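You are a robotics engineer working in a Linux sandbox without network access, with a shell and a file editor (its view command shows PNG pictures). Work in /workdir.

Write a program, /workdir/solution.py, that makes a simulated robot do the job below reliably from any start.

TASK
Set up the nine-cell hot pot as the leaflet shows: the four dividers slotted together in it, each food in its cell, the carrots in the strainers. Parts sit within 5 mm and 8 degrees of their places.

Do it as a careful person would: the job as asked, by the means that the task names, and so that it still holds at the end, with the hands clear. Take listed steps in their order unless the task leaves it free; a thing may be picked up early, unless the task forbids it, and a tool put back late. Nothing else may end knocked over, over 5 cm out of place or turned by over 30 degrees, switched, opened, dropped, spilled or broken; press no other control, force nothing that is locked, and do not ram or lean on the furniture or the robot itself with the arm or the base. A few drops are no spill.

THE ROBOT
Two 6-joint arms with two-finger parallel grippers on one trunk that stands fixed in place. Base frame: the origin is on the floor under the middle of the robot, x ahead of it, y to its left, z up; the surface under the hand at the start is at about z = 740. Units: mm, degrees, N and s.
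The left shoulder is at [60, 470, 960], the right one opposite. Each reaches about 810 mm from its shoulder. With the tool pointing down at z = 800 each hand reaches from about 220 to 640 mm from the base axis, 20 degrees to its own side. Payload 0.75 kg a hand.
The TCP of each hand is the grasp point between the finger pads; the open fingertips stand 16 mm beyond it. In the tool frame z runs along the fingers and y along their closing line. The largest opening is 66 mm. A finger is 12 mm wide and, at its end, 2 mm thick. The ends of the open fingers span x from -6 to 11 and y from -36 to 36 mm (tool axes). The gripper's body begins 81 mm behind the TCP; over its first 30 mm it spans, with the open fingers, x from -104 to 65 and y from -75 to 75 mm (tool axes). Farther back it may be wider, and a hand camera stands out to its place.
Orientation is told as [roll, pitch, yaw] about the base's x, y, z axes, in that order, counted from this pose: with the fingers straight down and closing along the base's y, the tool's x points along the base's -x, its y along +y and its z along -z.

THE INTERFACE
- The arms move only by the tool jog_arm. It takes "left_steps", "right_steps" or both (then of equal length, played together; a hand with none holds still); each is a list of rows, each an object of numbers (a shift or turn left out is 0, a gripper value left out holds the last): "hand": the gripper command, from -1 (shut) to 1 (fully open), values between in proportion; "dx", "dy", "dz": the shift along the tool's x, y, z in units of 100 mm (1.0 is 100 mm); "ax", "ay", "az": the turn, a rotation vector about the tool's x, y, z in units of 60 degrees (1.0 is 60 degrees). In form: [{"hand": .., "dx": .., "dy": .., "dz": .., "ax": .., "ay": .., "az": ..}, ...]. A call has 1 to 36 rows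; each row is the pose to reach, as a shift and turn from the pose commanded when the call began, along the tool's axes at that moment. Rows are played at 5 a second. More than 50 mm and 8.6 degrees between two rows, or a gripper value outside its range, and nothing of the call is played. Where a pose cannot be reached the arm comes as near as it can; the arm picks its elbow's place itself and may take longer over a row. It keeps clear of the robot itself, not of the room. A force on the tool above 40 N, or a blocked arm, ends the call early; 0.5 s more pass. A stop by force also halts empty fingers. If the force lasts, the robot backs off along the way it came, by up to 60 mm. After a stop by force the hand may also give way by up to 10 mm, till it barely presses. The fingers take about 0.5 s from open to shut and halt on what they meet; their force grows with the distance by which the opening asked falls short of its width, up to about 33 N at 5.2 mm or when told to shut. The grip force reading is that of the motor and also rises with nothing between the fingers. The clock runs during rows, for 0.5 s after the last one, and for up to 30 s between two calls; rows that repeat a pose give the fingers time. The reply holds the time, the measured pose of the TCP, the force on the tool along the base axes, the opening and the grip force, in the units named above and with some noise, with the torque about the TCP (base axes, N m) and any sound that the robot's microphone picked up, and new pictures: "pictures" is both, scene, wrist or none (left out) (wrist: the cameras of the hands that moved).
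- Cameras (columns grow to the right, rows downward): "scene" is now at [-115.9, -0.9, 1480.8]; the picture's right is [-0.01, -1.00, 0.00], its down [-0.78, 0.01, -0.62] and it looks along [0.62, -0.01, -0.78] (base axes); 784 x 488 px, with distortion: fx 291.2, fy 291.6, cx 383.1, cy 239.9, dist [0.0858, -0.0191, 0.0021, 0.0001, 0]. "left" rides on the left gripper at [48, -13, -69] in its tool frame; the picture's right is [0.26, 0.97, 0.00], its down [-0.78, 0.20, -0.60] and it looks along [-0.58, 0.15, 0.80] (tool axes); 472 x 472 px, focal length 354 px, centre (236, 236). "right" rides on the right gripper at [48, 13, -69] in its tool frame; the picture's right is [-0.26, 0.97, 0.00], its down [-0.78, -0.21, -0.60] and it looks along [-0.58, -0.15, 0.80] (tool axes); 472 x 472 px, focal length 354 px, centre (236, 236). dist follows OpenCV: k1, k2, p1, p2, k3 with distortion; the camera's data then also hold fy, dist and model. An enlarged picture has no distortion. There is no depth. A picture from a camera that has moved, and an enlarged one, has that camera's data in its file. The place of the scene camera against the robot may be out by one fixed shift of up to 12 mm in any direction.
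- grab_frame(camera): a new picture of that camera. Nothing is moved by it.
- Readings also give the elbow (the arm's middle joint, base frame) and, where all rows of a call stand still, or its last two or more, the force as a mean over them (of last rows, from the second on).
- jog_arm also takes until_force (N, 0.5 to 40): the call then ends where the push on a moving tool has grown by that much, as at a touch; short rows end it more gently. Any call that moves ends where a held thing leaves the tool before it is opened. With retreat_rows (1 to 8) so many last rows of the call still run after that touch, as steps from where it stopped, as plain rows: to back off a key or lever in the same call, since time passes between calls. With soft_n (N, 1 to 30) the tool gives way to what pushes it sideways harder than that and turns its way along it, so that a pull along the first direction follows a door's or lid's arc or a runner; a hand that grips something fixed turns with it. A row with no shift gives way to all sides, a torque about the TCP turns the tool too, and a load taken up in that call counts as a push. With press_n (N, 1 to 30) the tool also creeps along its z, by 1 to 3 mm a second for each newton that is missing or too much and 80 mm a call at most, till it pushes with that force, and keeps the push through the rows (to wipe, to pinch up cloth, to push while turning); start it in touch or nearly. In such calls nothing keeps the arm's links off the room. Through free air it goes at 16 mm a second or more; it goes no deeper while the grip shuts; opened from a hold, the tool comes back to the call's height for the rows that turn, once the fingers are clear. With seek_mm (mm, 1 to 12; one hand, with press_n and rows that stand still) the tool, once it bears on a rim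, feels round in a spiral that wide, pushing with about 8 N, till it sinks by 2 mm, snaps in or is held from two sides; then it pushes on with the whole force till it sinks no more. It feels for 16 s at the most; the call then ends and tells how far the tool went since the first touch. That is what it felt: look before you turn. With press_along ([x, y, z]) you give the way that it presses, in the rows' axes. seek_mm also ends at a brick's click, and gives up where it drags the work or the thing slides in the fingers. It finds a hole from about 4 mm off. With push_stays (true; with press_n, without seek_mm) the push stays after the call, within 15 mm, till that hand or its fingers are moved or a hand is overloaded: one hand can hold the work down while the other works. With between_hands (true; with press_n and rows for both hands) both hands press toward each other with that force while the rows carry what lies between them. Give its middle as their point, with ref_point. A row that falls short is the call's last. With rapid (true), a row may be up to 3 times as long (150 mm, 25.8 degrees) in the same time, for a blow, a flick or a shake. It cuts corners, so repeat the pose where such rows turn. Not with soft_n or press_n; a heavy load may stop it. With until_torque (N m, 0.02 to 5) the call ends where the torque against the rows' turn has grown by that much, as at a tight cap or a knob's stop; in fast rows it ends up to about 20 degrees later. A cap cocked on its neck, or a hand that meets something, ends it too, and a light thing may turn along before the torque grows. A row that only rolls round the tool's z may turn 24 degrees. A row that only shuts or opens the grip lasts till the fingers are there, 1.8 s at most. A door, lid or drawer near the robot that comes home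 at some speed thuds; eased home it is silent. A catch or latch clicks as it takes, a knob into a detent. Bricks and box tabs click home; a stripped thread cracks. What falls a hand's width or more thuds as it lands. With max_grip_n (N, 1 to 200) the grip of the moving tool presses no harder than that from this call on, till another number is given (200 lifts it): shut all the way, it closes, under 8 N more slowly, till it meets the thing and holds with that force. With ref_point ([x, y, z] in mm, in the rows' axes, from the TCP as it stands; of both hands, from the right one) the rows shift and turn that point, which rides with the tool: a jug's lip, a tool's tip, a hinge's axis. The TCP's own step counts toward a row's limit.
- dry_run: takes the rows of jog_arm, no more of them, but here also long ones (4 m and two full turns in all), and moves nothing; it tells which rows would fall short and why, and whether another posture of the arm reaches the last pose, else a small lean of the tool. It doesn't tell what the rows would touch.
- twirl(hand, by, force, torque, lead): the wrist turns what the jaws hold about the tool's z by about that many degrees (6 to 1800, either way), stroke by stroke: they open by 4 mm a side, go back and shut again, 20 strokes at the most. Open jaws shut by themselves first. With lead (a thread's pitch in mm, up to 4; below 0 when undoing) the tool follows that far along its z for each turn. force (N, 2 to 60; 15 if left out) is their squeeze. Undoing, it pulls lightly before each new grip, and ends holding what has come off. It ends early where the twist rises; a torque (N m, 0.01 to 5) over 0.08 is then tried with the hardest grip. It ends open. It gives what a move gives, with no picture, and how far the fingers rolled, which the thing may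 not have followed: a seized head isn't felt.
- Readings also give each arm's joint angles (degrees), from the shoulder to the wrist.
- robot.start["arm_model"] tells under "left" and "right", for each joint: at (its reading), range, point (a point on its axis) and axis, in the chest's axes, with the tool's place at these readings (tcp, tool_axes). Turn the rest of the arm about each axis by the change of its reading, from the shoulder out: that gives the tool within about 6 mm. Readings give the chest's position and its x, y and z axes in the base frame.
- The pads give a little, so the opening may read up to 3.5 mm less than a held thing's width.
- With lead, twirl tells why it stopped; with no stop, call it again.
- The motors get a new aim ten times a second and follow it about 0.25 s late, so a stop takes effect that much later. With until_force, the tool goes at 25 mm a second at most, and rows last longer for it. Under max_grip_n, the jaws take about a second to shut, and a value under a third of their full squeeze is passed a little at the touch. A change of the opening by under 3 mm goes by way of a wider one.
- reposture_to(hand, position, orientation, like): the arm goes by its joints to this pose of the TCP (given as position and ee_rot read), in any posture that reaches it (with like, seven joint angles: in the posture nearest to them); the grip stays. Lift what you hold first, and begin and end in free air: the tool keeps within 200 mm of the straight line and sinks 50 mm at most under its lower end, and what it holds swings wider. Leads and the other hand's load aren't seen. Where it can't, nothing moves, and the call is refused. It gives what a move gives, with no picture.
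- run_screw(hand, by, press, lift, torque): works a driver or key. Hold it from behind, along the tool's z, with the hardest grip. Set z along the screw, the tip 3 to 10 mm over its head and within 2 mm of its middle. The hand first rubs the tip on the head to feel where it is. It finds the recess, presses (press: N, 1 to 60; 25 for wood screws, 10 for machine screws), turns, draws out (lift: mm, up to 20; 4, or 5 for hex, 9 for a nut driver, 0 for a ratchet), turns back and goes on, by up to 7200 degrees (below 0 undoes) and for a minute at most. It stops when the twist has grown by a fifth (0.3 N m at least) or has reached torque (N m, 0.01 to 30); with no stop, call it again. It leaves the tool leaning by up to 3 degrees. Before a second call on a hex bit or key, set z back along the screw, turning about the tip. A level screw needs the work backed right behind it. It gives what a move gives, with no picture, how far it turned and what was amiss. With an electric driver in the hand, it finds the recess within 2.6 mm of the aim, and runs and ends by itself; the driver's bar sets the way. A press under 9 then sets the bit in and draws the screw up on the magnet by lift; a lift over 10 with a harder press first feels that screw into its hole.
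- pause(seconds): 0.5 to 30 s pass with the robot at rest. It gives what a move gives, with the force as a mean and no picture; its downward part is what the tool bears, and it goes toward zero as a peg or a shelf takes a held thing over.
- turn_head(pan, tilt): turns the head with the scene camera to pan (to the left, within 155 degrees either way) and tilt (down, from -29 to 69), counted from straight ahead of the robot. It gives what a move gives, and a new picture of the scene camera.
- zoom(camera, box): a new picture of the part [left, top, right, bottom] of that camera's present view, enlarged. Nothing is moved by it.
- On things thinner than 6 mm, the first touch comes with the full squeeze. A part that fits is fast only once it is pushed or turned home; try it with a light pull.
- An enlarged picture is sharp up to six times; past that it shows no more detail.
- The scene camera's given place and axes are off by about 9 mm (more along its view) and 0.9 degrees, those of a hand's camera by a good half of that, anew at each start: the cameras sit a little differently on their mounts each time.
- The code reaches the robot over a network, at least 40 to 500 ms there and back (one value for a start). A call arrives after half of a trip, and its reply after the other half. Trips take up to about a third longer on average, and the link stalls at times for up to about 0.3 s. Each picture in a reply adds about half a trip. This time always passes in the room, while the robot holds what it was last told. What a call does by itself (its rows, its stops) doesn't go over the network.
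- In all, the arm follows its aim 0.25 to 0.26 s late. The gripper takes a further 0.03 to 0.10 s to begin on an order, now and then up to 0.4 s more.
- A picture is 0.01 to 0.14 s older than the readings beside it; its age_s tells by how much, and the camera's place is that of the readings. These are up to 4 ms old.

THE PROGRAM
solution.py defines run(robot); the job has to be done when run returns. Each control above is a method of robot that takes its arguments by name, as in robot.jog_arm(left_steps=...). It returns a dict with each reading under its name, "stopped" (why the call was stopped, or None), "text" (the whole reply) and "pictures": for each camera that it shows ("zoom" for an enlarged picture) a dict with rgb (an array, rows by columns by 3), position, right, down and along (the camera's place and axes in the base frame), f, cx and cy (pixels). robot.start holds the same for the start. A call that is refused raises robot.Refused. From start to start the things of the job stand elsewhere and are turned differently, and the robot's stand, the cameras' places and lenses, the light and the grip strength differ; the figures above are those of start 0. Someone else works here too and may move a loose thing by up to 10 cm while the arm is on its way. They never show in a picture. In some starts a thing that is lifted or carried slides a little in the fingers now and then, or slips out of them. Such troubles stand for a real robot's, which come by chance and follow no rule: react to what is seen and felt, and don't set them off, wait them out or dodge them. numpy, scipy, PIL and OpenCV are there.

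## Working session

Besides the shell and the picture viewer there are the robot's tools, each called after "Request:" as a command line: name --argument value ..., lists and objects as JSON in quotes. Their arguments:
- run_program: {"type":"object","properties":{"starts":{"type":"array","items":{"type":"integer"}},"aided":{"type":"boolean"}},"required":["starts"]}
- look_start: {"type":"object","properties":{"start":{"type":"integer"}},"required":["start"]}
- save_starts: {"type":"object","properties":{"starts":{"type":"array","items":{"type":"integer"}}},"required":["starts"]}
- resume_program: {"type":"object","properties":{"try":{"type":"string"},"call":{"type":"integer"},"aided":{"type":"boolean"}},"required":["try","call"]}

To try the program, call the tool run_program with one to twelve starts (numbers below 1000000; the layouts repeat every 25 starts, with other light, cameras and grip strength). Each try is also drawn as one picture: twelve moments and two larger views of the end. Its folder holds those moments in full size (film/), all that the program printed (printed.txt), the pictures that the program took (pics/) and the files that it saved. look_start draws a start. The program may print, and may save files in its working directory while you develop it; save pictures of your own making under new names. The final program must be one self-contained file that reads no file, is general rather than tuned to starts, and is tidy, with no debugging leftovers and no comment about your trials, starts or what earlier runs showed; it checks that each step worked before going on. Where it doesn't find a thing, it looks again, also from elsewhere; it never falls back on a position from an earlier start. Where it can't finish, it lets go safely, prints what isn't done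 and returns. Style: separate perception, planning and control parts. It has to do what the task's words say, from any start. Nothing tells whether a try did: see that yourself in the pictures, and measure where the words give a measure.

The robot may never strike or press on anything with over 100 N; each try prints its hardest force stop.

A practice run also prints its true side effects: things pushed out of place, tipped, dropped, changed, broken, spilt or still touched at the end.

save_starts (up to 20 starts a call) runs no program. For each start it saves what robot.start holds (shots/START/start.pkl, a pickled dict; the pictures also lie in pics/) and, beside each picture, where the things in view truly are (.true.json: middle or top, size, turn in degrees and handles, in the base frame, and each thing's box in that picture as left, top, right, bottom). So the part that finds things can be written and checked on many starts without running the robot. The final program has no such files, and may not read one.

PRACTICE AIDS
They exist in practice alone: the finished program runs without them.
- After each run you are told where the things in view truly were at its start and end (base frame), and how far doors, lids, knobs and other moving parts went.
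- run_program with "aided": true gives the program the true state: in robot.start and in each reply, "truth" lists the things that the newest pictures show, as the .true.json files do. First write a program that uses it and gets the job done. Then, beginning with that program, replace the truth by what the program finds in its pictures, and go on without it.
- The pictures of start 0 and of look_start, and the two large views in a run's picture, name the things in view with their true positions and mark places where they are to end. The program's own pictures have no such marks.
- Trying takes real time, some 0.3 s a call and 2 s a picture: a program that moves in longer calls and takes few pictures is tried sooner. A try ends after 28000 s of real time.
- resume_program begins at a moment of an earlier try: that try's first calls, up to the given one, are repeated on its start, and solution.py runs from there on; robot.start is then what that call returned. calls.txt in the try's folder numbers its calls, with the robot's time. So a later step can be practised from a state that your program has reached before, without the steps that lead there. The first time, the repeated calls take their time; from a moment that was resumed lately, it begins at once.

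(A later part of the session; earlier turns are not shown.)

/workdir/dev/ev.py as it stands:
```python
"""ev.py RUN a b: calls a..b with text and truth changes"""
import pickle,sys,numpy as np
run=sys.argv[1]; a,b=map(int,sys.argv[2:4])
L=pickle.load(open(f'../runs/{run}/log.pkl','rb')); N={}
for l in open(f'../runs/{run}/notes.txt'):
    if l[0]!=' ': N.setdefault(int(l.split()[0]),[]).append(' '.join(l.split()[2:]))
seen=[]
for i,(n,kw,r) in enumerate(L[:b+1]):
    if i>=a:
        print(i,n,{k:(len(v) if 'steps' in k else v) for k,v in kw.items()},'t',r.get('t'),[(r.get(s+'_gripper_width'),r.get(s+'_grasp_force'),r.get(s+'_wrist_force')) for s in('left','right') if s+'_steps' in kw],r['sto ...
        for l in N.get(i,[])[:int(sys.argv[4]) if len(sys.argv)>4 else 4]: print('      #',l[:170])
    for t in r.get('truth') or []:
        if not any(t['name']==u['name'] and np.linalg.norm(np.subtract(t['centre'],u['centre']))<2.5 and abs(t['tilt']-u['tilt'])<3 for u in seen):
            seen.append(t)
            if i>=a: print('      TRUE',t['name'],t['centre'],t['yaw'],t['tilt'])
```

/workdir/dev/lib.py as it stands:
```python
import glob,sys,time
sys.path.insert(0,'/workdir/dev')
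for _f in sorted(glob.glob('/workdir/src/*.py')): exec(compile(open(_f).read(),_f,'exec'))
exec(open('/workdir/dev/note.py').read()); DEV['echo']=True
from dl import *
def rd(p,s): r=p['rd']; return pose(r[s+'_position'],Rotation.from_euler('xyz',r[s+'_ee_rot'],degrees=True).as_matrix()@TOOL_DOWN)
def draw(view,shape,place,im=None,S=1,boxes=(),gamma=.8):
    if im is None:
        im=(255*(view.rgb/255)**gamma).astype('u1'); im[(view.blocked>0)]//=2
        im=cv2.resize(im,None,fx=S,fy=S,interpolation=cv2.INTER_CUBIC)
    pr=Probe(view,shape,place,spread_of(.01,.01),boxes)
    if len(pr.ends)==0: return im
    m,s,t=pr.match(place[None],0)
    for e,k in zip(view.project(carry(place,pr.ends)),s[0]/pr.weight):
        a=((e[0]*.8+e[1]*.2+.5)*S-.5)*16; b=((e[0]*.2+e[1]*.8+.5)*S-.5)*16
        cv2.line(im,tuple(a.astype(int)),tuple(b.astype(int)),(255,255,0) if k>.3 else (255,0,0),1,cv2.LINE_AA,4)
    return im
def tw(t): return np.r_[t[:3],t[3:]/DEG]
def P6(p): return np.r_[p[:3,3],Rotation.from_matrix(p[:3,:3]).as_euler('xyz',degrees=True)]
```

```bash
cd /workdir; cat src/m_control.py
```

```text
# ======================================================================================
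# Control: moving soft arms with friction
# ======================================================================================

MAX_ROWS = 36
MAX_STEP = (45.0, 8.3 * DEG)


class Trouble(Exception):
    """A step did not work out."""


def in_short_steps(tracks):
    """The drives' lists of commanded poses, with more put in wherever a row would step too far."""
    pairs = {drive: list(zip([drive.command] + track, track)) for drive, track in tracks.items()}
    gaps = np.array([[gap(a, b) for a, b in track] for track in pairs.values()])
    counts = (gaps // MAX_STEP).max(axis=(0, 2)).astype(int) + 1
    return {drive: [nudged(a, twist_between(a, b) * (k + 1) / count) for (a, b), count in zip(track, counts) for k in range(count)]
            for drive, track in pairs.items()}


class Link:
    """The robot's controls, with the newest readings kept."""

    def __init__(self, robot):
        self.robot = robot
        self.readings = dict(robot.start)
        self.moves = 0

    def call(self, name, **arguments):
        try:
            reply = getattr(self.robot, name)(**arguments)
        except self.robot.Refused as refusal:
            raise Trouble(f"{name} was refused: {refusal}") from refusal
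        self.readings.update(reply)
        self.moves += name not in ("zoom", "grab_frame")
        return reply

    def play(self, tracks, opening=None, **options):
        """Plays a list of commanded poses for each drive, all together."""
        fingers = {} if opening is None else {"hand": float(np.clip(2 * opening / MAX_OPENING - 1, -1, 1))}
        tracks = in_short_steps(tracks)
        for first in range(0, max(map(len, tracks.values())), MAX_ROWS):
            parts = {drive: track[first:first + MAX_ROWS] for drive, track in tracks.items()}
            steps = {drive.side + "_steps": [drive.row(command) | fingers for command in part] for drive, part in parts.items()}
            reply = self.call("jog_arm", **steps, **options)
            stopped = reply["stopped"] or "out of reach" * ("out of reach" in reply["text"])
            for drive, part in parts.items():
                drive.command = drive.relaxed() if stopped else part[-1]
                drive.command_known &= not stopped
            if stopped:
                raise Trouble(f"the move was stopped: {stopped}")


class Friction:
    """Learns how far each joint's command has to lead it: sag plus a band against the motion."""

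    PRIOR = np.array([[0, 0, .29, 0], [-.05, -.14, .24, .055], [0, -.15, .25, .055],
                      [0, 0, .16, 0], [0, 0, .09, 0], [0, 0, .33, 0]]) * DEG
    SPREAD = np.array([[.03, 0, .1, 0], [.15, .05, .15, .02], [.1, .06, .1, .02],
                       [.03, .3, .05, .1], [.03, .3, .05, .1], [.03, .3, .08, 0]]) * DEG
    NOISE = 0.2 * DEG

    def __init__(self):
        self.weights = self.PRIOR.copy()
        self.covariance = np.array([np.diag(s**2) for s in self.SPREAD])

    @staticmethod
    def features(loads, way):
        return np.stack([np.ones(6), loads, way, way * np.abs(loads)], axis=1)

    def lead(self, loads, way):
        return np.sum(self.weights * self.features(loads, way), axis=1)

    def learn(self, loads, way, lead, joints):
        features = self.features(loads, way)
        for j in np.flatnonzero(joints):
            self.covariance[j] += np.diag(0.1 * self.SPREAD[j]) ** 2
            spread = self.covariance[j] @ features[j]
            variance = features[j] @ spread + self.NOISE**2
            surprise = np.clip(lead[j] - self.weights[j] @ features[j], -2.5 * variance**0.5, 2.5 * variance**0.5)
            self.weights[j] += spread * surprise / variance
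            self.covariance[j] -= np.outer(spread, spread) / variance


class Drive:
    """Works out the commands that make one arm's readings follow a path."""

    def __init__(self, link, side):
        self.link, self.side = link, side
        self.chain = Chain(link.readings["arm_model"][side], np.round(link.readings["chest position"]))
        self.friction = Friction()
        self.command = self.reading
        self.command_known = False
        self.way, self.run = np.zeros(6), np.zeros(6)
        self.payload = 0.0

    @property
    def reading(self):
        angles = self.link.readings[self.side + "_ee_rot"]
        rotation = Rotation.from_euler("xyz", angles, degrees=True).as_matrix() @ TOOL_DOWN
        return pose(self.link.readings[self.side + "_position"], rotation)

    @property
    def opening(self):
        return self.link.readings[self.side + "_gripper_width"]

    @property
    def squeezes(self):
        return self.link.readings[self.side + "_grasp_force"] > 2

    def loads(self, q):
        return self.chain.loads(q, self.payload)

    def relaxed(self):
        """The command that holds the arm where it stands without pressing on anything."""
        q = self.chain.joints(self.reading)
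        self.way = np.zeros(6)
        return self.chain.tool(q + self.friction.lead(self.loads(q), self.way))

    def anchor(self):
        """Gives the arm an absolute command where it stands, since rows count from the command."""
        command = self.relaxed()
        angles = Rotation.from_matrix(command[:3, :3] @ TOOL_DOWN).as_euler("xyz", degrees=True)
        self.link.call("reposture_to", hand=self.side, position=command[:3, 3].tolist(),
                       orientation=angles.tolist(), like=list(self.link.readings[self.side + "_joint angles"]))
        self.command, self.command_known = command, True

    def row(self, command):
        twist = twist_between(self.command, command) / np.repeat([100, 60 * DEG], 3)
        return dict(zip(("dx", "dy", "dz", "ax", "ay", "az"), twist.tolist()))

    def between(self, a, b, share):
        """A pose on the way from a to b; the wrist turns the way that keeps it within its range."""
        headings = [np.arctan2(*self.chain.to_wrist(p)[1::-1]) for p in (a, b)]
        yaws = [heading + wrap(tool_yaw(p) - heading) for p, heading in zip((a, b), headings)]
        blend = a + (b - a) * share
        return tool_pose(blend[:3, 3], yaws[0] + (yaws[1] - yaws[0]) * share, blend[:3, 2])

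    def path(self, stations, speed):
        """Poses for the rows through the stations, easing in and out; speed is in mm a row."""
        stations = [self.reading] + list(stations)
        lengths = []
        for a, b in zip(stations, stations[1:]):
            angle = 2 * gap(a, self.between(a, b, 0.5))[1] / DEG
            lengths.append(max(gap(a, b)[0] / speed, angle / min(6.0, speed / 3), 1e-3))
        marks = np.r_[0, np.cumsum(lengths)]
        poses = []
        for mark in eased(int(np.ceil(marks[-1])) + 3) * marks[-1]:
            k = min(np.searchsorted(marks, mark) - 1, len(lengths) - 1)
            poses.append(self.between(stations[k], stations[k + 1], (mark - marks[k]) / lengths[k]))
        return poses

    def commands(self, poses):
        """Leads each joint by its sag and friction, so that the readings pass through the poses."""
        track = np.array([self.chain.joints(p) for p in [self.reading] + poses])
        self.way, self.run = np.zeros(6), np.zeros(6)
        commands = []
        for k, q in enumerate(track):
            ahead = track[min(k + 3, len(track) - 1)] - q
            flips = (np.abs(ahead) > 0.05 * DEG) & (np.sign(ahead) != self.way)
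            self.way[flips], self.run[flips] = np.sign(ahead[flips]), 0
            self.run += np.abs(q - track[max(k - 1, 0)])
            commands.append(self.chain.tool(q + self.friction.lead(self.loads(q), self.way)))
        return commands

    def learn_friction(self):
        if self.command_known:
            q = self.chain.joints(self.reading)
            self.friction.learn(self.loads(q), self.way, self.chain.joints(self.command) - q, self.run > 1.2 * DEG)


def eased(count):
    """Shares of a way for so many rows, slow at both ends."""
    pace = np.minimum(1, np.minimum(np.arange(1, count + 1) / 3, np.arange(count, 0, -1) / 4))
    return np.cumsum(pace) / pace.sum()


class Arm(Drive):
    """A drive that is told true poses, with its camera's mount and what its hand holds."""

    def __init__(self, link, side):
        super().__init__(link, side)
        self.calibration = Calibration(self.chain)
        self.mount = self.held = self.grip = self.width = None
        outward = np.sign(self.chain.shoulder[1])
        self.rest = tool_pose((300, 480 * outward, 1000), -30 * DEG * outward)

    @property
    def pose(self):
        return self.calibration.true_pose(self.reading)

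    @property
    def held_pose(self):
        return self.pose @ self.grip

    def holding_at(self, place):
        """The tool's pose that brings the held part to a place."""
        return place @ inverse(self.grip)

    def reaches(self, place, slack=12.0):
        return self.chain.slack(place) > -40 and self.chain.reaches(self.calibration.reading_for(place), slack)

    def strain(self, place):
        """A cost for poses near the end of the arm's reach or of its wrist's roll."""
        slack = self.chain.slack(place)
        return (self.chain.joints(place)[5] / (100 * DEG)) ** 2 + (max(0, 40 - slack) / 15) ** 2 + (max(0, 20 - slack) / 3) ** 2

    def go(self, stations, speed=25.0, opening=None, free=True):
        """Moves through true poses; free tells that it touches nothing at the end."""
        poses = self.path([self.calibration.reading_for(station) for station in stations], speed)
        self.link.play({self: self.commands(poses)}, opening)
        if free:
            self.learn_friction()
        note("go", self.side, stations[-1], "off", self.pose[:3, 3] - stations[-1][:3, 3], gap(self.pose, stations[-1])[1] / DEG)

    def settle(self, goal, sideways, height, tries=3):
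        """Rises a little and comes down anew, aiming off by half the miss, until the hand is that near the goal."""
        aim = goal
        for _ in range(tries):
            miss = self.pose[:3, 3] - goal[:3, 3]
            if np.hypot(*miss[:2]) < sideways and abs(miss[2]) < height:
                return
            aim = shifted(aim, -np.clip(miss / 2, -1, 1))
            self.go([shifted(aim, Z * 12), aim], 5.0, free=False)

    def drag(self, goal):
        """Moves sideways against friction, aiming farther and farther beyond the goal until the hand is there."""
        aim = goal
        for _ in range(6):
            self.go([aim], 3.0, free=False)
            miss = (self.pose[:3, 3] - goal[:3, 3]) * (1, 1, 0)
            if np.linalg.norm(miss) < 1.3:
                return
            aim = shifted(aim, -np.clip(0.8 * miss, -2.5, 2.5))

    def grips(self, width):
        return 0.72 * width - 0.9 < self.opening < width + 3 and self.squeezes

    def take(self, thing, grasp):
        self.held, self.width, thing.holder = thing, grasp.width, self
        self.grip = max(either_way_up(thing.kind, inverse(grasp.tool)), key=tilt_of)
        self.payload = 0.25 if thing.kind in DIVIDERS else 0.04

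    def give_up(self):
        self.held.pose, self.held.holder = self.held_pose, None
        self.held, self.payload = None, 0.0

    def set_fingers(self, opening, rows=3, **options):
        self.link.play({self: [self.relaxed()] * rows}, opening, **options)
```

```bash
cd /workdir/dev; sed -n 686,699p ../runs/033_start0/notes.txt | cut -c1-200; sed -n 813,826p ../runs/033_start0/notes.txt | cut -c1-200; echo; sed -n 182,261p ../runs/033_start0/notes.txt | grep -E "fallen|found| go " | cut -c1-200 | head -30; python ev.py 033_start0 68 142 0 | grep -B1 TRUE | cut -c1-160
```

```text
306 129/587 move the strainer at cell (+0, -1) left 3.86 strainer [395.5 200.4 740.0 0.0 0.0 -15.5] [29.1 0.0 93.6 0.0 -20.0 0.0] 14 [331.7 -77.0 744.0 -0.0 -0.0 -90.0]
307 129/589 go left [408.7 196.7 875.9 0.0 -20.0 -15.5] off [0.4 -0.5 -1.1] 0.33
308 129/590 bearings left Fit(q0.75 s18 n0.7 w0.66) [-0.3 -0.3 -0.1 -0.1 -0.1 -0.1]
308 129/590 standing strainer Fit(q0.82 s34 n0.2 w0.78) 1.00 [0.3 0.0 0.0 0.0 0.0 0.1]
309 129/591 go left [423.9 192.6 833.6 0.0 -20.0 -15.5] off [0.5 0.2 -0.2] 0.23
310 129/592 grip strainer 13.10 32.70
311 129/593 go left [424.6 192.8 873.5 -0.3 -20.0 -15.1] off [-0.3 0.1 -0.3] 0.17
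311 129/593 grip strainer 13.10 32.70
312 129/597 go left [331.7 -106.1 910.6 -0.0 -20.0 -90.0] off [-1.6 -1.2 8.6] 0.76
313 129/598 vessel pot Fit(q0.68 s87 n0.0 w0.60) [-0.1 0.0 -0.0 -0.0 -0.0 -0.0]
313 129/598 grip strainer 13.10 33.20
314 129/599 bearings left Fit(q0.75 s85 n0.9 w0.71) [0.6 -0.1 0.6 0.2 -0.0 -0.0]
314 130/600 held strainer Fit(q0.81 s31 n0.8 w0.75) [1.2 -0.2 -1.8 -0.1 -0.4 -0.0]
314 130/600 TROUBLE the strainer cannot be set down as it is held
349 140/657 move the strainer at cell (+0, -1) left 3.71 strainer [275.5 359.2 740.0 0.0 0.0 -30.2] [29.1 0.0 93.6 0.0 -20.0 0.0] 14 [331.6 -76.9 744.0 0.0 -0.0 -90.0]
350 140/658 go left [287.3 352.3 875.9 0.0 -20.0 -30.2] off [-0.3 -0.5 -0.5] 0.36
351 140/659 bearings left Fit(q0.82 s13 n0.6 w0.79) [-0.5 0.0 -0.1 0.1 0.1 0.0]
351 140/659 standing strainer Fit(q0.80 s34 n0.3 w0.75) 1.00 [0.3 0.3 0.0 0.0 0.0 -0.4]
352 140/660 go left [300.9 344.6 833.6 0.0 -20.0 -30.6] off [-0.1 -1.9 0.1] 0.68
353 140/661 grip strainer 13.10 33.10
354 140/662 go left [301.5 342.5 873.5 -0.3 -20.3 -31.1] off [-0.3 0.6 -0.9] 0.45
354 140/662 grip strainer 13.10 32.90
355 140/666 go left [331.7 -106.0 910.6 -0.0 -20.0 -90.0] off [0.3 -0.1 7.8] 0.89
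356 140/667 vessel pot Fit(q0.68 s88 n0.0 w0.61) [-0.0 -0.1 -0.0 -0.0 0.0 -0.0]
356 140/667 grip strainer 13.10 33.10
357 140/668 bearings left Fit(q0.76 s84 n0.3 w0.71) [-0.0 0.1 -0.2 0.0 -0.1 -0.0]
357 141/668 held strainer Fit(q0.81 s31 n0.9 w0.75) [1.2 -0.2 -2.2 -0.3 -0.1 0.1]
357 141/668 TROUBLE the strainer cannot be set down as it is held

71 33/150 go left [300.0 480.0 1000.0 0.0 0.0 -30.0] off [3.0 0.4 -1.4] 0.84
73 33/152 go right [300.0 -480.0 1000.0 0.0 0.0 30.0] off [-1.0 -0.8 0.1] 0.23
79 35/161 go left [503.1 374.4 930.0 0.0 0.0 -94.6] off [1.2 0.1 -0.7] 0.30
81 35/163 go left [406.9 279.9 930.0 0.0 0.0 -24.6] off [1.1 0.3 -0.4] 0.37
83 35/166 go left [462.9 157.2 930.0 0.0 0.0 45.4] off [-0.3 0.1 -0.9] 0.31
85 35/169 go left [300.0 480.0 1000.0 0.0 0.0 -30.0] off [0.6 0.4 0.0] 0.15
86 43/178 fallen lower divider Fit(q0.56 s78 n1.2 w0.26) Fit(q0.54 s78 n2.0 w0.19) Fit(q0.53 s79 n1.6 w0.18) Fit(q0.54 s79 n2.6 w0.22) [687.2 138.9 769.6 49.0 5.0 -81.0]
87 43/182 go right [328.3 -160.1 930.0 0.0 0.0 -38.3] off [0.2 -0.3 -0.2] 0.23
89 43/185 go right [281.6 -293.2 930.0 0.0 0.0 31.7] off [-0.6 1.3 0.0] 0.10
91 43/187 go right [390.7 -382.6 930.0 0.0 0.0 101.7] off [-1.4 -0.6 -0.7] 0.45
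93 43/190 go right [300.0 -480.0 1000.0 0.0 0.0 30.0] off [-0.5 -0.0 -1.9] 0.57
94 51/199 fallen lower divider Fit(q0.38 s90 n2.5 w0.14) Fit(q0.34 s78 n2.6 w0.12) Fit(q0.34 s66 n1.8 w0.03) Fit(q0.33 s70 n3.1 w0.03) [403.8 -223.4 734.6 -35.1 -4.8 90.5]
95 51/203 go right [583.4 -153.7 930.0 9.4 -3.4 -51.0] off [-1.3 0.0 0.9] 0.19
97 51/205 go right [537.3 -267.0 930.0 0.0 0.0 19.3] off [-0.6 0.8 0.1] 0.26
99 51/207 go right [624.6 -377.7 930.0 0.0 0.0 89.3] off [0.8 -2.5 -1.4] 0.29
101 51/209 go right [300.0 -480.0 1000.0 0.0 0.0 30.0] off [0.3 -0.4 -0.2] 0.33
102 58/218 fallen lower divider Fit(q0.38 s68 n0.2 w0.04) Fit(q0.38 s66 n2.0 w0.02) Fit(q0.37 s68 n2.5 w0.02) Fit(q0.35 s73 n2.3 w0.04) [560.8 -377.8 770.7 -27.4 3.9 -1.9]
103 58/223 go right [286.6 53.2 930.0 4.7 -1.7 -16.0] off [-0.2 -0.4 -1.3] 0.24
105 59/226 go right [303.2 -76.8 930.0 0.0 0.0 54.1] off [-0.5 0.8 -0.3] 0.11
107 59/228 go right [438.1 -117.9 930.0 0.0 0.0 124.1] off [1.3 -0.6 0.3] 0.35
109 59/231 go right [300.0 -480.0 1000.0 0.0 0.0 30.0] off [-0.7 0.3 -0.2] 0.23
110 66/240 fallen lower divider Fit(q0.44 s97 n1.4 w0.07) Fit(q0.42 s97 n1.8 w0.07) Fit(q0.42 s95 n1.0 w0.09) Fit(q0.44 s88 n1.9 w0.06) [453.5 -11.8 731.7 -39.1 -20.5 106.1]
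111 66/245 go right [507.1 44.1 930.0 28.5 -9.8 -34.5] off [-0.7 -0.8 -0.2] 0.38
113 67/248 go right [517.8 -66.8 930.0 0.0 -10.0 38.0] off [0.3 -0.5 -0.0] 0.22
115 67/250 go right [622.6 -163.8 930.0 -18.9 -6.7 109.1] off [0.7 0.9 1.0] 0.17
117 67/253 go right [300.0 -480.0 1000.0 0.0 0.0 30.0] off [0.6 -1.3 0.1] 0.47
118 74/261 fallen lower divider Fit(q0.61 s130 n2.0 w0.12) Fit(q0.59 s135 n3.8 w0.17) Fit(q0.56 s129 n2.4 w0.16) Fit(q0.55 s129 n2.1 w0.18) [732.3 91.8 742.9 -49.2 0.5 92.8]
118 74/261 found lower divider Fit(q0.83 s25 n3.7 w0.80) [573.1 348.5 767.2] 4.43
68 jog_arm {'left_steps': 10} t 164.9 [(1.4, 33.1, [-0.2, -0.6, -3.5])]  
      TRUE slotted divider [577.0, 346.0, 816.0] -13.0 0
--
70 jog_arm {'left_steps': 15} t 172.3 [(7.1, 0.1, [-5.4, 3.1, 0.4])]  
      TRUE slotted divider [517.0, 265.0, 773.0] -13.0 33
      TRUE slotted divider [552.0, 242.0, 777.0] -13.0 174
--
123 jog_arm {'left_steps': 10} t 324.0 [(1.7, 32.6, [3.4, -1.7, -4.0])]  
      TRUE slotted divider [562.0, 277.0, 817.0] -13.0 1
--
125 jog_arm {'left_steps': 23} t 333.5 [(1.7, 32.9, [-6.4, 8.8, -3.0])]  
      TRUE slotted divider [368.0, -5.0, 852.0] -90.0 3
--
128 jog_arm {'left_steps': 7} t 337.5 [(1.7, 32.8, [-3.0, 4.0, -1.6])]  
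      TRUE slotted divider [367.0, -4.0, 838.0] -90.0 4
129 jog_arm {'left_steps': 11} t 340.3 [(1.7, 32.9, [-1.8, 2.5, 0.4])]  
      TRUE slotted divider [369.0, -4.0, 840.0] -90.0 4
--
131 jog_arm {'left_steps': 10} t 345.7 [(1.7, 33.1, [0.2, -1.1, 0.6])]  
      TRUE slotted divider [369.0, -5.0, 844.0] -90.0 4
132 jog_arm {'left_steps': 16} t 349.6 [(1.7, 32.6, [5.8, -7.9, -2.1])]  
      TRUE slotted divider [369.0, -7.0, 811.0] -90.0 0
133 jog_arm {'left_steps': 8} t 351.9 [(1.7, 32.9, [2.2, -1.4, -0.3])]  
      TRUE slotted divider [369.0, -7.0, 789.0] -90.0 1
134 jog_arm {'left_steps': 8} t 354.2 [(1.7, 33.4, [0.7, -1.0, 2.2])]  
      TRUE slotted divider [369.0, -8.0, 771.0] -90.0 0
```

```bash
cd /workdir/dev; for s in 1; do grep -nE "TROUBLE|move |found|handover|offered|no move" ../runs/033_start$s/notes.txt | cut -c1-190 | head -70; done
```

```text
175:66 33/138 move the lower divider at cell (+0.5, +0) left 0.35 lower divider [518.2 357.0 777.0 0.2 0.0 27.9] [2.8 -0.0 25.0 0.0 0.0 -0.0] 2 [370.4 -3.7 771.0 -0.0 0.0 -90.0]
196:81 35/169 TROUBLE the lower divider does not go down
255:103 41/219 move the lower divider at cell (-0.5, +0) left 0.29 lower divider [551.6 295.3 777.1 -0.0 0.1 28.0] [2.8 -0.0 25.0 0.0 0.0 -0.0] 2 [294.7 -4.0 771.0 -0.0 0.0 -90.1]
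280:122 43/249 move the upper divider at cell (+0, -0.5) left 1.12 upper divider [535.3 325.3 777.0 -1.8 0.0 27.9] [2.2 0.0 25.2 0.0 -5.0 0.0] 2 [332.6 -42.1 771.0 -0.0 0.0 -0.1]
307:144 46/285 move the upper divider at cell (+0, +0.5) left 0.58 upper divider [567.1 263.9 776.7 0.1 0.1 28.0] [2.8 0.0 25.0 0.0 0.0 0.0] 2 [332.7 33.9 771.0 -0.0 0.0 -0.1]
317:152 46/300 TROUBLE the move was stopped: dev slip 11
364:168 55/325 found upper divider Fit(q0.64 s156 n0.6 w0.57) [472.9 153.8 741.1] 89.74
365:168 55/325 move rescue upper divider left 8.19 upper divider [472.9 153.8 741.1 89.7 0.1 6.2] [2.8 18.0 0.0 -90.0 0.0 -179.9] 54.00 None
377:176 58/340 handover upper divider 11.20 [-53.5 0.0 25.4 0.0 -10.0 0.0] [484.0 24.1 978.4 42.3 -17.7 7.3]
381:180 59/350 offered upper divider Fit(q0.27 s16 n1.6 w0.13) [3.4 2.2 7.3 0.2 -5.8 -0.5]
384:183 59/357 TROUBLE the upper divider is not held out as planned
422:188 64/370 handover upper divider 11.20 [-53.5 0.0 25.4 0.0 -10.0 0.0] [484.0 24.1 978.4 42.3 -17.7 7.3]
426:192 64/383 offered upper divider Fit(q0.31 s19 n2.6 w0.07) [0.7 -1.6 9.4 -3.0 -10.6 -1.3]
429:195 64/389 TROUBLE the upper divider is not held out as planned
467:200 69/401 handover upper divider 11.20 [-53.5 0.0 25.4 0.0 -10.0 0.0] [484.0 24.1 978.4 42.3 -17.7 7.3]
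471:204 69/413 offered upper divider Fit(q0.30 s18 n2.3 w0.09) [0.7 -3.8 12.7 -0.1 -5.3 0.1]
474:207 69/420 TROUBLE the upper divider is not held out as planned
512:212 74/433 handover upper divider 11.20 [-53.5 0.0 25.4 0.0 -10.0 0.0] [484.0 24.1 978.4 42.3 -17.7 7.3]
516:216 74/445 offered upper divider Fit(q0.27 s15 n1.2 w0.25) [0.2 0.9 4.1 0.5 7.9 0.2]
519:219 74/452 TROUBLE the upper divider is not held out as planned
605:242 85/493 found upper divider Fit(q0.77 s207 n0.5 w0.73) [354.9 241.6 741.7] 90.03
606:242 85/493 move rescue upper divider left 8.01 upper divider [354.9 241.6 741.7 90.0 -0.3 134.4] [2.7 18.0 0.0 -90.0 0.0 -179.7] 54.00 None
616:248 89/506 handover upper divider 11.21 [-53.5 0.0 25.4 0.0 -10.0 0.0] [484.0 24.0 978.4 42.4 -17.7 7.2]
620:252 89/515 offered upper divider Fit(q0.54 s31 n1.0 w0.33) [-4.5 0.4 -1.6 0.6 -0.1 -1.2]
622:254 89/517 offered upper divider Fit(q0.58 s34 n3.8 w0.31) [0.0 0.2 5.6 7.4 -0.1 -0.0]
626:260 90/525 TROUBLE the move was stopped: stopped in row 3 (left hand): the held thing left the tool; the commanded pose is now the measured one
672:275 99/551 found upper divider Fit(q0.70 s174 n0.5 w0.60) [482.8 42.6 798.5] 20.31
673:275 99/551 move rescue upper divider left 1.89 upper divider [482.8 42.6 798.5 -18.5 8.6 23.5] [1.7 0.0 25.4 0.0 -9.1 0.0] 2 None
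697:294 103/581 move the strainer at cell (+0, +1) right 11.59 strainer [673.6 -329.6 740.0 0.0 0.0 -63.1] [28.5 0.6 93.6 0.0 -20.0 90.0] 12 [315.0 -240.0 740.0 0.0 0.0 -63.1]
702:297 104/586 TROUBLE the strainer is not where it was
760:304 112/601 move the strainer at cell (+0, +1) right 14.61 strainer [671.9 -192.4 740.0 0.0 0.0 -94.1] [28.5 0.0 93.6 0.0 -25.0 90.0] 12 [515.0 -80.0 740.0 0.0 0.0 -4.1]
779:317 113/619 move the strainer at cell (+0, +1) right 3.92 strainer [514.3 -80.3 740.0 0.0 0.0 -4.2] [29.1 0.0 93.6 0.0 -20.0 0.0] 14 [332.0 72.3 744.0 -0.0 0.0 90.1]
792:325 114/631 TROUBLE the strainer cannot be set down as it is held
847:343 119/660 move the strainer at cell (+0, +1) right 24.55 strainer [761.1 -302.5 740.0 0.0 0.0 -59.7] [28.5 -2.8 93.0 0.0 -50.0 90.0] 12 [315.0 200.0 740.0 0.0 0.0 -29.7]
860:352 120/674 TROUBLE the strainer does not show in the fingers
906:361 123/693 TROUBLE the strainer cannot be set down as it is held
956:375 125/718 TROUBLE the strainer does not stand where it was left
1014:381 131/730 move the strainer at cell (+0, +1) right 7.31 strainer [491.8 -92.1 740.0 0.0 0.0 -63.5] [29.1 0.0 93.6 0.0 -20.0 0.0] 14 [331.9 72.3 744.0 0.0 0.0 90.1]
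1037:398 133/758 move the tofu at cell (+1, +0) right 9.17 tofu [560.6 -260.2 743.5 0.0 0.0 3.3] [2.8 0.0 32.0 0.0 0.0 0.0] 34 [408.1 -3.5 744.0 0.0 0.0 0.1]
1058:413 135/781 move the tofu at cell (-1, +0) right 7.89 tofu [492.8 -186.1 743.5 0.0 0.0 -4.7] [2.8 0.0 32.0 0.0 0.0 0.0] 34 [256.1 -3.8 744.0 0.0 0.0 0.1]
1081:430 138/805 move the corn at cell (+1, +1) right 37.33 corn [421.8 -183.0 743.5 0.0 0.0 -2.5] [-1.0 -1.0 23.7 0.0 -20.0 45.0] 43 [407.9 72.5 744.0 0.0 0.0 0.1]
1089:436 138/815 TROUBLE the move was stopped: dev slip 9
1135:450 151/847 found corn Fit(q0.66 s41 n1.8 w0.58) [416.3 -84.8 756.6] 0.00
1136:450 167/865 no move rescue corn
1137:450 168/866 move the corn at cell (+1, +1) right 37.60 corn [486.6 -328.1 743.5 0.0 0.0 -2.5] [-1.0 -1.0 23.7 0.0 -20.0 45.0] 43 [407.9 72.5 744.0 0.0 0.0 0.1]
1157:464 187/911 no move rescue corn
1158:464 187/911 no move the corn at cell (-1, -1)
1159:464 188/913 move the soup at cell (+0, +0) right 21.91 soup [489.7 -257.0 743.5 0.0 0.0 -2.7] [0.0 2.8 24.0 0.0 0.0 90.0] 40 [332.1 -3.7 744.0 0.0 0.0 0.1]
1180:479 208/957 no move rescue corn
1181:479 208/957 no move the corn at cell (-1, -1)
1182:479 210/959 move the carrot at cell (+0, +1) right 33.31 carrot [563.5 -189.1 743.5 0.0 0.0 -2.5] [-0.3 -0.3 23.8 0.0 -15.0 45.0] 39 [331.9 72.3 748.0 0.0 0.0 0.1]
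1190:485 210/972 TROUBLE the move was stopped: dev slip 9
1236:499 224/1000 found carrot Fit(q0.80 s53 n0.6 w0.71) [540.5 -101.7 751.9] 0.00
1237:499 242/1021 no move rescue corn
1238:499 242/1021 no move the corn at cell (-1, -1)
1239:499 243/1023 move the carrot at cell (+0, +1) right 32.72 carrot [540.5 -101.7 740.0 0.0 0.0 -54.7] [0.0 0.7 23.8 0.0 -10.0 90.0] 39 [331.8 72.3 748.0 0.0 0.0 0.1]
1260:514 263/1070 no move rescue corn
1261:514 263/1070 no move the corn at cell (-1, -1)
1262:514 264/1071 move the carrot at cell (+0, -1) right 31.04 carrot [415.4 -324.9 743.5 0.0 0.0 -2.4] [0.0 2.8 23.5 0.0 0.0 90.0] 39 [332.0 -79.7 748.0 0.0 0.0 0.1]
1284:530 284/1120 no move rescue corn
1285:530 284/1120 no move the corn at cell (-1, -1)
1286:530 286/1122 move the mushroom at cell (-1, +1) right 29.91 mushroom [418.9 -254.0 743.5 0.0 0.0 -8.5] [2.0 2.0 21.0 0.0 0.0 45.0] 45 [255.8 72.2 744.0 0.0 0.0 0.1]
1292:535 286/1133 TROUBLE the move was stopped: stopped in row 9 (right hand): the held thing left the tool; the commanded pose is now the measured one
1338:549 299/1159 found mushroom Fit(q0.57 s46 n1.6 w0.45) [419.4 -253.9 756.0] 0.00
1339:549 320/1181 no move rescue corn
1340:549 320/1181 no move the corn at cell (-1, -1)
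1341:549 322/1182 move the mushroom at cell (-1, +1) right 31.55 mushroom [419.4 -253.9 743.5 0.0 0.0 112.8] [2.0 2.0 21.0 0.0 0.0 45.0] 45 [255.8 72.2 744.0 0.0 0.0 0.1]
1361:563 342/1229 no move rescue corn
1362:563 342/1229 no move the corn at cell (-1, -1)
1402:567 363/1259 no move rescue corn
```

```bash
cd /workdir/dev; python ev.py 033_start1 74 90 3 | cut -c1-200;  python ev.py 033_start1 169 181 2 | cut -c1-200; python ev.py 033_start1 248 261 2 | cut -c1-200; ls ../runs/033_start1/pics | head -100 | tr '\n' ' '
```

```text
74 zoom {'camera': 'scene', 'box': [285, 229, 485, 353]} t None []  
      # vessel pot Fit(q0.64 s110 n0.0 w0.56) [-0.0 0.0 0.0 -0.0 -0.0 -0.0]
      # grip lower divider 1.30 32.70
75 grab_frame {'camera': 'right'} t None []  
      # bearings right Fit(q0.61 s135 n1.6 w0.47) [-0.5 -0.8 -1.3 -0.3 -0.2 0.1]
      # held lower divider Fit(q0.50 s42 n1.0 w0.46) [0.2 1.0 -0.9 0.3 -0.6 0.2]
      # put lower divider drop 0.00
76 jog_arm {'left_steps': 7} t 175.4 [(1.3, 33.3, [3.0, -2.0, -1.1])]  
      # go left [369.4 -6.2 865.9 0.3 4.1 -89.8] off [0.4 1.7 -7.3] 0.67
      TRUE slotted divider [370.0, -5.0, 836.0] -90.0 4
77 jog_arm {'left_steps': 11} t 178.2 [(1.3, 33.1, [1.3, -2.8, -1.3])]  
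      # go left [369.2 -7.0 866.9 0.3 4.1 -89.8] off [-0.7 0.3 -4.7] 0.46
      TRUE slotted divider [368.0, -7.0, 839.0] -90.0 4
78 jog_arm {'left_steps': 10} t 180.8 [(1.3, 33.4, [1.3, -2.8, -1.0])]  
      # go left [369.7 -6.7 867.9 0.3 4.1 -89.8] off [-0.8 0.9 -4.7] 0.57
79 jog_arm {'left_steps': 10} t 183.4 [(1.3, 33.1, [4.7, -8.0, -1.5])]  
      # go left [370.0 -6.9 868.9 0.3 4.1 -89.8] off [-0.9 -0.6 3.0] 0.42
      TRUE slotted divider [369.0, -8.0, 849.0] -90.0 3
80 jog_arm {'left_steps': 18} t 187.6 [(1.3, 32.9, [4.4, -6.1, 0.0])]  
      # go left [369.4 -6.7 836.1 0.3 0.6 -89.8] off [2.0 0.9 2.8] 0.32
      TRUE slotted divider [371.0, -9.0, 816.0] -90.0 5
81 jog_arm {'left_steps': 9} t 190.0 [(1.3, 32.9, [-1.5, 4.8, 15.2])]  
      # go left [369.4 -6.7 817.0 0.3 0.6 -89.8] off [2.5 1.4 11.7] 0.43
      # TROUBLE the lower divider does not go down
      TRUE slotted divider [372.0, -9.0, 806.0] -90.0 10
82 jog_arm {'left_steps': 32} t 197.0 [(1.3, 32.9, [0.4, -0.9, -2.3])]  
      # go left [300.0 480.0 1000.0 0.0 0.0 -30.0] off [0.8 0.4 1.3] 0.36
      TRUE slotted divider [301.0, 476.0, 979.0] -30.0 11
83 jog_arm {'right_steps': 16} t 200.8 [(65.7, 0.1, [-0.5, 0.2, -2.5])]  
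      # go right [300.0 -480.0 1000.0 0.0 0.0 30.0] off [-0.9 -0.0 0.3] 0.26
84 zoom {'camera': 'scene', 'box': [285, 229, 485, 353]} t None []  
      # vessel pot Fit(q0.73 s140 n0.2 w0.71) [0.2 -0.4 0.0 -0.0 -0.0 -0.0]
85 zoom {'camera': 'scene', 'box': [411, 200, 554, 289]} t None []  
      # vessel tray Fit(q0.75 s237 n0.0 w0.71) [0.1 -0.0 0.0 0.0 0.0 -0.0]
86 zoom {'camera': 'scene', 'box': [193, 171, 352, 271]} t None []  
      # vessel rack Fit(q0.75 s186 n0.0 w0.72) [0.1 -0.0 0.0 0.0 0.0 -0.0]
      # standing lower divider Fit(q0.76 s55 n0.2 w0.67) 1 [0.2 0.0 0.1 -0.0 0.0 0.0]
      # standing upper divider Fit(q0.80 s56 n0.2 w0.70) 1 [-0.2 0.0 -0.1 0.1 0.0 0.0]
87 zoom {'camera': 'scene', 'box': [432, 144, 563, 225]} t None []  
      # standing strainer Fit(q0.63 s45 n0.1 w0.57) 1.00 [0.1 0.1 0.0 0.0 0.0 0.0]
      # standing strainer Fit(q0.64 s45 n0.1 w0.60) 0.88 [0.0 0.1 0.0 0.0 0.0 0.0]
      # standing tofu Fit(q0.85 s23 n0.0 w0.79) 0.76 [-0.0 0.0 0.0 0.0 0.0 -0.0]
88 jog_arm {'right_steps': 16} t 207.0 [(65.7, 0.1, [-2.4, -1.6, 0.1])]  
      # go right [332.4 -239.1 915.0 0.0 -31.0 89.9] off [0.2 0.3 -0.4] 0.36
89 jog_arm {'left_steps': 30} t 213.7 [(1.3, 33.1, [0.4, -2.1, -1.2])]  
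      # go left [369.7 -6.6 875.9 0.3 4.1 -89.8] off [1.6 -0.0 -1.1] 0.49
      TRUE slotted divider [371.0, -9.0, 852.0] -90.0 7
90 zoom {'camera': 'scene', 'box': [285, 228, 485, 353]} t None []  
      # vessel pot Fit(q0.63 s109 n0.0 w0.56) [-0.0 0.0 0.0 -0.0 -0.0 -0.0]
      # grip lower divider 1.30 33.10
169 jog_arm {'left_steps': 19} t 404.6 [(65.9, 0.1, [-4.6, 3.0, 0.3])]  
      # go left [475.6 154.4 804.1 -0.3 0.0 6.2] off [1.0 0.2 -1.1] 0.32
170 grab_frame {'camera': 'left'} t None []  
      # bearings left Fit(q0.84 s9 n1.8 w0.67) [-1.0 -1.0 0.6 0.3 -0.0 0.2]
      # standing upper divider Fit(q0.75 s31 n0.7 w0.70) 1 [0.7 0.1 1.0 -0.1 -0.2 0.0]
171 jog_arm {'left_steps': 12} t 407.8 [(65.9, 0.1, [-0.3, 1.2, 1.4])]  
      # go left [476.4 153.3 759.2 -0.3 -0.0 6.0] off [-1.6 0.8 -2.3] 0.33
172 jog_arm {'left_steps': 10} t 410.4 [(65.9, 0.0, [-3.8, 2.6, 1.4])]  
      # go left [477.2 152.8 760.2 -0.3 -0.0 6.0] off [2.5 -0.6 -0.2] 0.34
173 jog_arm {'left_steps': 9} t 412.8 [(65.9, 0.0, [0.5, -0.2, 0.6])]  
      # go left [476.2 153.4 759.8 -0.3 -0.0 6.0] off [-1.9 1.3 -2.8] 0.42
174 jog_arm {'left_steps': 7} t 414.8 [(66.0, 0.1, [-7.0, 4.8, 13.3])]  
      # go left [474.2 154.6 749.0 -0.2 0.3 6.2] off [0.2 -0.3 7.6] 0.14
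175 jog_arm {'left_steps': 6, 'max_grip_n': 200} t 416.8 [(53.3, 32.7, [-6.5, 4.6, 13.2])]  
      # grip upper divider 53.30 32.70
      TRUE slotted divider [474.0, 152.0, 741.0] 6.0 90
176 jog_arm {'left_steps': 10} t 419.4 [(53.3, 32.4, [1.3, 0.0, -3.6])]  
      # go left [476.2 155.5 796.5 -0.2 -0.0 6.4] off [0.9 0.3 1.1] 0.37
      # grip upper divider 53.30 32.40
      TRUE slotted divider [476.0, 152.0, 782.0] 6.0 90
177 jog_arm {'left_steps': 17} t 426.7 [(53.3, 32.7, [4.4, -3.6, -2.7])]  
      # go left [481.3 37.2 990.8 -47.7 -17.8 7.4] off [-1.0 -0.0 -4.5] 0.65
      TRUE slotted divider [484.0, 22.0, 975.0] 24.0 135
178 jog_arm {'right_steps': 19} t 431.1 [(31.8, 0.0, [-1.7, -1.9, -1.3])]  
      # go right [391.1 -91.9 1063.3 45.0 -25.0 -0.1] off [-0.5 -0.5 -1.5] 0.65
179 jog_arm {'right_steps': 12} t 434.1 [(31.8, 0.0, [-3.0, -3.1, -0.6])]  
      # go right [410.5 -42.8 1014.0 45.7 -24.8 -0.5] off [-0.4 -0.6 -0.4] 0.23
180 grab_frame {'camera': 'right'} t None []  
      # offered upper divider Fit(q0.27 s16 n1.6 w0.13) [3.4 2.2 7.3 0.2 -5.8 -0.5]
181 jog_arm {'right_steps': 4} t 435.8 [(47.7, 0.1, [-0.9, -0.8, -1.9])]  
248 jog_arm {'left_steps': 10} t 610.9 [(53.5, 33.2, [0.7, -0.2, -4.4])]  
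      # go left [358.8 243.3 796.5 0.3 0.1 -45.6] off [1.6 -0.8 0.9] 0.09
      # grip upper divider 53.50 33.20
      TRUE slotted divider [360.0, 238.0, 782.0] -46.0 90
249 jog_arm {'left_steps': 22} t 619.4 [(53.5, 33.2, [-3.6, 3.2, -2.5])]  
      # go left [481.3 37.1 990.8 -47.7 -17.9 7.4] off [-1.0 -1.1 -0.8] 0.26
250 jog_arm {'right_steps': 19} t 623.8 [(31.6, 0.1, [-3.2, -4.0, 0.0])]  
      # go right [390.9 -91.9 1063.3 45.1 -24.9 -0.2] off [-0.2 -1.9 -0.2] 0.40
251 jog_arm {'right_steps': 11} t 626.6 [(31.6, 0.0, [-2.6, -2.8, -0.1])]  
      # go right [411.3 -44.2 1017.8 45.2 -24.9 -0.3] off [-0.5 -0.6 0.3] 0.42
252 grab_frame {'camera': 'right'} t None []  
      # offered upper divider Fit(q0.54 s31 n1.0 w0.33) [-4.5 0.4 -1.6 0.6 -0.1 -1.2]
253 jog_arm {'right_steps': 7} t 628.9 [(31.6, 0.1, [-3.0, -3.5, -0.5])]  
      # go right [423.6 -25.5 1005.9 44.2 -24.2 0.8] off [-0.8 -0.9 -0.8] 0.22
254 grab_frame {'camera': 'right'} t None []  
      # offered upper divider Fit(q0.58 s34 n3.8 w0.31) [0.0 0.2 5.6 7.4 -0.1 -0.0]
255 jog_arm {'right_steps': 14} t 632.7 [(31.6, 0.0, [-2.5, -4.4, -0.1])]  
      # go right [433.9 -3.8 982.9 36.5 -25.0 1.7] off [0.2 0.7 -1.1] 0.53
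256 jog_arm {'right_steps': 6, 'max_grip_n': 200} t 633.8 [(1.2, 32.9, [-1.5, 0.7, 0.2])] stopped in row 3 (left hand): the held thing left the tool; the commanded pose is now the measured one 
      TRUE slotted divider [486.0, 18.0, 972.0] 9.0 143
257 jog_arm {'right_steps': 4} t 635.4 [(17.4, 0.0, [1.1, 1.2, 0.3])]  
      TRUE slotted divider [482.0, 38.0, 799.0] 24.0 160
258 jog_arm {'right_steps': 17} t 639.4 [(17.4, 0.1, [2.5, 4.0, 0.2])]  
      # go right [391.2 -80.7 1074.1 36.4 -25.4 1.7] off [0.5 -1.5 -3.1] 0.24
259 jog_arm {'right_steps': 19} t 643.8 [(17.4, 0.1, [3.3, 0.4, 1.2])]  
      # go right [300.0 -480.0 1000.0 0.0 0.0 30.0] off [0.4 -1.0 1.0] 0.54
260 reposture_to {'hand': 'right', 'position': [301.04242340043913, -483.45366670076066, 1004.2989313069584], 'orientation': [-1.5926754747593568, -2.247522902783282, 30.72284195266193], 'like': [-3.1
      # TROUBLE the move was stopped: stopped in row 3 (left hand): the held thing left the tool; the commanded pose is now the measured one
261 jog_arm {'left_steps': 3} t 645.7 [(7.8, 0.1, [1.9, -1.8, 0.5])]  
000_left.json 000_left.png 000_right.json 000_right.png 000_scene.json 000_scene.png 005_left.json 005_left.png 007_right.json 007_right.png 008_scene.json 008_scene.png 009_zoom.json 009_zoom.png 010_zoom.json 010_zoom.png 011_zoom.json 011_zoom.png 012_zoom.json 012_zoom.png 013_zoom.json 013_zoom.png 015_zoom.json 015_zoom.png 016_zoom.json 016_zoom.png 017_zoom.json 017_zoom.png 019_zoom.json 019_zoom.png 022_left.json 022_left.png 024_left.json 024_left.png 027_left.json 027_left.png 029_left.json 029_left.png 033_right.json 033_right.png 036_right.json 036_right.png 038_right.json 038_right.png 042_zoom.json 042_zoom.png 043_left.json 043_left.png 047_zoom.json 047_zoom.png 049_right.json 049_right.png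 064_zoom.json 064_zoom.png 065_zoom.json 065_zoom.png 066_zoom.json 066_zoom.png 067_zoom.json 067_zoom.png 070_right.json 070_right.png 072_right.json 072_right.png 074_right.json 074_right.png 078_left.json 078_left.png 081_left.json 081_left.png 083_left.json 083_left.png 086_left.json 086_left.png 093_zoom.json 093_zoom.png 094_right.json 094_right.png 106_zoom.json 106_zoom.png 107_zoom.json 107_zoom.png 108_zoom.json 108_zoom.png 109_zoom.json 109_zoom.png 113_zoom.json 113_zoom.png 114_right.json 114_right.png 116_zoom.json 116_zoom.png 117_right.json 117_right.png 128_left.json 128_left.png 132_left.json 132_left.png 140_zoom.json 140_zoom.png 
```

```bash
cd /workdir/dev; cat rp.py; cat trescue.py | head -60; sed -n 779,792p ../runs/033_start1/notes.txt | cut -c1-170| tail -7; sed -n 847,860p ../runs/033_start1/notes.txt | cut -c1-170;  python ev.py 033_start1 346 376 0 | grep -A1 -B1 TRUE | cut -c1-150
```

```text
"""rp.py RUN last: echo the notes of a replay up to a call"""
from replay import *
import lib
DEV['last']=int(sys.argv[2])
try: lib.run(Replay(sys.argv[1]))
except (End,Trouble) as e: print('end',e)
from fallen import *
import multiprocessing as mp
cv2.setNumThreads(1); DEV['echo']=False
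C=cases()
class R: start=pickle.load(open('../shots/0/start.pkl','rb'))
CACHE=pickle.load(open('/tmp/found.pkl','rb')) if os.path.exists('/tmp/found.pkl') and 'fresh' not in os.environ else {}
def one(i):
    c=C[i]; J=lib.Job(R); W=J.sight.world=c['W']; th=c['thing']; t=c['true']; t0=time.process_time(); s='%d %s '%(i,c['kind'].split()[-1])
    if i in CACHE: th.pose=CACHE[i]
    else:
        V=[unpack(d) for d in c['views']]; J.sight.search_fallen(th,lib.SEATS,c['spot'],[V[0],V[1],V[-1]]); s+=DEV['notes'][-1].split(' ',2)[2][:150]
    P=th.pose
    if P is None: return i,P,s+' NOT FOUND'
    e=th.middle-c['off']-t['centre']; s+=' %s e%s tilt %.0f/%d'%('ok ' if np.linalg.norm(e)<7 else 'BAD',e.round().astype(int),tilt_of(P)/DEG,t['tilt'])
    if th not in lib.strays(W): return i,P,s+' no stray'
    t0=time.process_time(); m=lib.plan_rescue(W,J.arms,th)
    if m is None: return i,P,s+' NO RESCUE %.0fs'%(time.process_time()-t0)
    T=m.thing.pose@m.grasp.tool
    s+=' | %s %s w%d c%.0f at%s slant%.0f'%(m.arm.side,m.thing.kind if m.thing is not th else '',m.grasp.width,m.cost,carry(m.grasp.tool,FINGER_TIP).round().astype(int),180-tilt_of(T)/DEG)
    if m.grasp.width:
        m.arm.take(m.thing,m.grasp); g=lib.plan_put(W,m.arm)
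        if g is None:
            h=lib.plan_handover(m.arm,J.hands.other(m.arm))
            s+=' | NO HANDOVER' if h is None else ' | hand c%.0f %s q%s %s'%(h.cost,lib._fmt(h.grasp.tool),(m.arm.chain.joints(m.arm.holding_at(h.goal))[3:]/DEG).astype(int),(h.arm.chain.joints(h.goal@h.grasp.tool)[3:]/DEG).astype(int))
        else: s+=' | put'
    return i,P,s+' %.0fs'%(time.process_time()-t0)
I=[i for a in sys.argv[1:] for i in ([int(a)] if a.isdigit() else [i for i,c in enumerate(C) if a in c['kind'] or a=='food' and c['kind'] in FOOD_SIZES])]
with mp.Pool(2) as p:
    for i,P,s in p.imap(one,I): print(s,flush=True); CACHE[i]=P
old=pickle.load(open('/tmp/found.pkl','rb')) if os.path.exists('/tmp/found.pkl') else {}
pickle.dump(old|CACHE,open('/tmp/found.pkl','wb'))
322 113/625 grip strainer 12.90 33.30
323 113/629 go right [331.9 101.4 910.6 0.0 -20.0 90.1] off [0.4 0.7 -0.5] 0.21
324 114/630 vessel pot Fit(q0.63 s84 n0.0 w0.54) [-0.1 0.0 0.0 -0.0 -0.0 -0.0]
324 114/630 grip strainer 12.90 32.70
325 114/630 bearings right Fit(q0.78 s9 n2.0 w0.64) [-1.4 -0.8 0.1 0.2 0.2 0.4]
325 114/631 held strainer Fit(q0.67 s24 n2.1 w0.56) [8.7 0.0 10.2 0.3 -13.8 -0.7]
325 114/631 TROUBLE the strainer cannot be set down as it is held
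343 119/660 move the strainer at cell (+0, +1) right 24.55 strainer [761.1 -302.5 740.0 0.0 0.0 -59.7] [28.5 -2.8 93.0 0.0 -50.0 90.0] 12 [315.0 200.0 740.0 0.0 0.0 -29.7
344 119/662 go right [743.3 -345.9 861.9 -0.0 -50.0 30.3] off [-1.6 -0.1 -5.1] 0.28
345 119/663 bearings right Fit(q0.00 s0 n0.0 w0.00) [0.0 0.0 0.0 0.0 0.0 0.0]
345 119/663 standing strainer Fit(q0.66 s24 n0.7 w0.64) 0.97 [0.2 -3.5 0.0 0.0 0.0 -1.5]
346 119/664 go right [769.5 -330.7 833.0 -0.0 -50.0 28.8] off [1.0 0.0 2.1] 0.32
347 119/665 go right [769.0 -330.7 832.0 -0.0 -50.0 28.8] off [1.3 1.0 1.8] 0.59
348 119/666 grip strainer 11.10 33.00
349 119/668 go right [769.9 -329.8 873.9 0.4 -50.6 28.6] off [1.7 -1.6 1.8] 0.42
349 119/668 grip strainer 11.10 33.00
351 119/673 go right [338.4 183.5 857.0 0.0 -50.0 60.3] off [-0.6 1.1 1.4] 0.34
351 119/673 grip strainer 11.10 32.90
352 119/674 bearings right Fit(q0.81 s17 n1.3 w0.68) [-0.9 -0.4 0.2 -0.1 0.3 0.2]
352 120/674 held strainer Fit(q0.35 s9 n1.7 w0.01) [3.7 0.3 3.4 0.2 0.3 0.0]
352 120/674 TROUBLE the strainer does not show in the fingers
349 jog_arm {'right_steps': 10} t 838.1 [(11.1, 33.0, [1.2, -0.1, -2.4])]  
      TRUE strainer [764.0, -310.0, 832.0] -60.0 0
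350 jog_arm {'right_steps': 36} t 845.9 [(11.1, 33.7, [-2.7, -5.5, -0.2])]  
      TRUE strainer [351.0, 157.0, 856.0] -32.0 0
351 jog_arm {'right_steps': 7} t 847.9 [(11.1, 32.9, [-0.2, -1.4, 1.6])]  
      TRUE strainer [319.0, 197.0, 801.0] -29.0 0
352 grab_frame {'camera': 'right'} t None []  
353 jog_arm {'right_steps': 36} t 856.4 [(11.1, 33.7, [-0.2, 0.9, -1.7])]  
      TRUE strainer [258.0, -415.0, 949.0] -57.0 46
354 jog_arm {'right_steps': 5} t 858.0 [(11.1, 33.3, [-2.2, 0.4, -2.5])]  
      TRUE strainer [252.0, -482.0, 958.0] -60.0 50
355 zoom {'camera': 'scene', 'box': [285, 229, 485, 353]} t None []  
--
358 jog_arm {'right_steps': 34} t 867.8 [(11.1, 32.8, [-3.4, -4.2, 0.0])]  
      TRUE strainer [635.0, -47.0, 799.0] -60.0 1
359 grab_frame {'camera': 'right'} t None []  
360 jog_arm {'right_steps': 5} t 869.9 [(11.1, 33.2, [-7.7, -5.0, 0.4])]  
      TRUE strainer [635.0, -47.0, 803.0] -60.0 6
361 grab_frame {'camera': 'right'} t None []  
--
366 jog_arm {'right_steps': 30} t 886.7 [(11.1, 33.2, [0.7, -0.7, 0.7])]  
      TRUE strainer [510.0, -89.0, 816.0] -59.0 15
367 grab_frame {'camera': 'right'} t None []  
368 jog_arm {'right_steps': 7} t 889.5 [(11.1, 32.8, [0.1, -0.4, -0.3])]  
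      TRUE strainer [510.0, -90.0, 808.0] -59.0 15
369 jog_arm {'right_steps': 7} t 891.5 [(11.1, 32.8, [-0.7, -1.0, 2.2])]  
      TRUE strainer [511.0, -89.0, 795.0] -59.0 15
370 jog_arm {'right_steps': 9} t 893.8 [(11.1, 32.6, [1.8, 0.5, 3.2])]  
371 jog_arm {'right_steps': 9} t 896.2 [(11.1, 33.0, [1.4, 1.4, 3.6])]  
      TRUE strainer [507.0, -89.0, 795.0] -59.0 15
372 jog_arm {'right_steps': 4} t 897.6 [(23.3, 0.0, [1.8, 0.7, -0.6])]  
      TRUE strainer [493.0, -99.0, 790.0] -63.0 0
373 jog_arm {'right_steps': 11} t 900.4 [(23.3, 0.0, [0.8, 0.5, -2.1])]  
```

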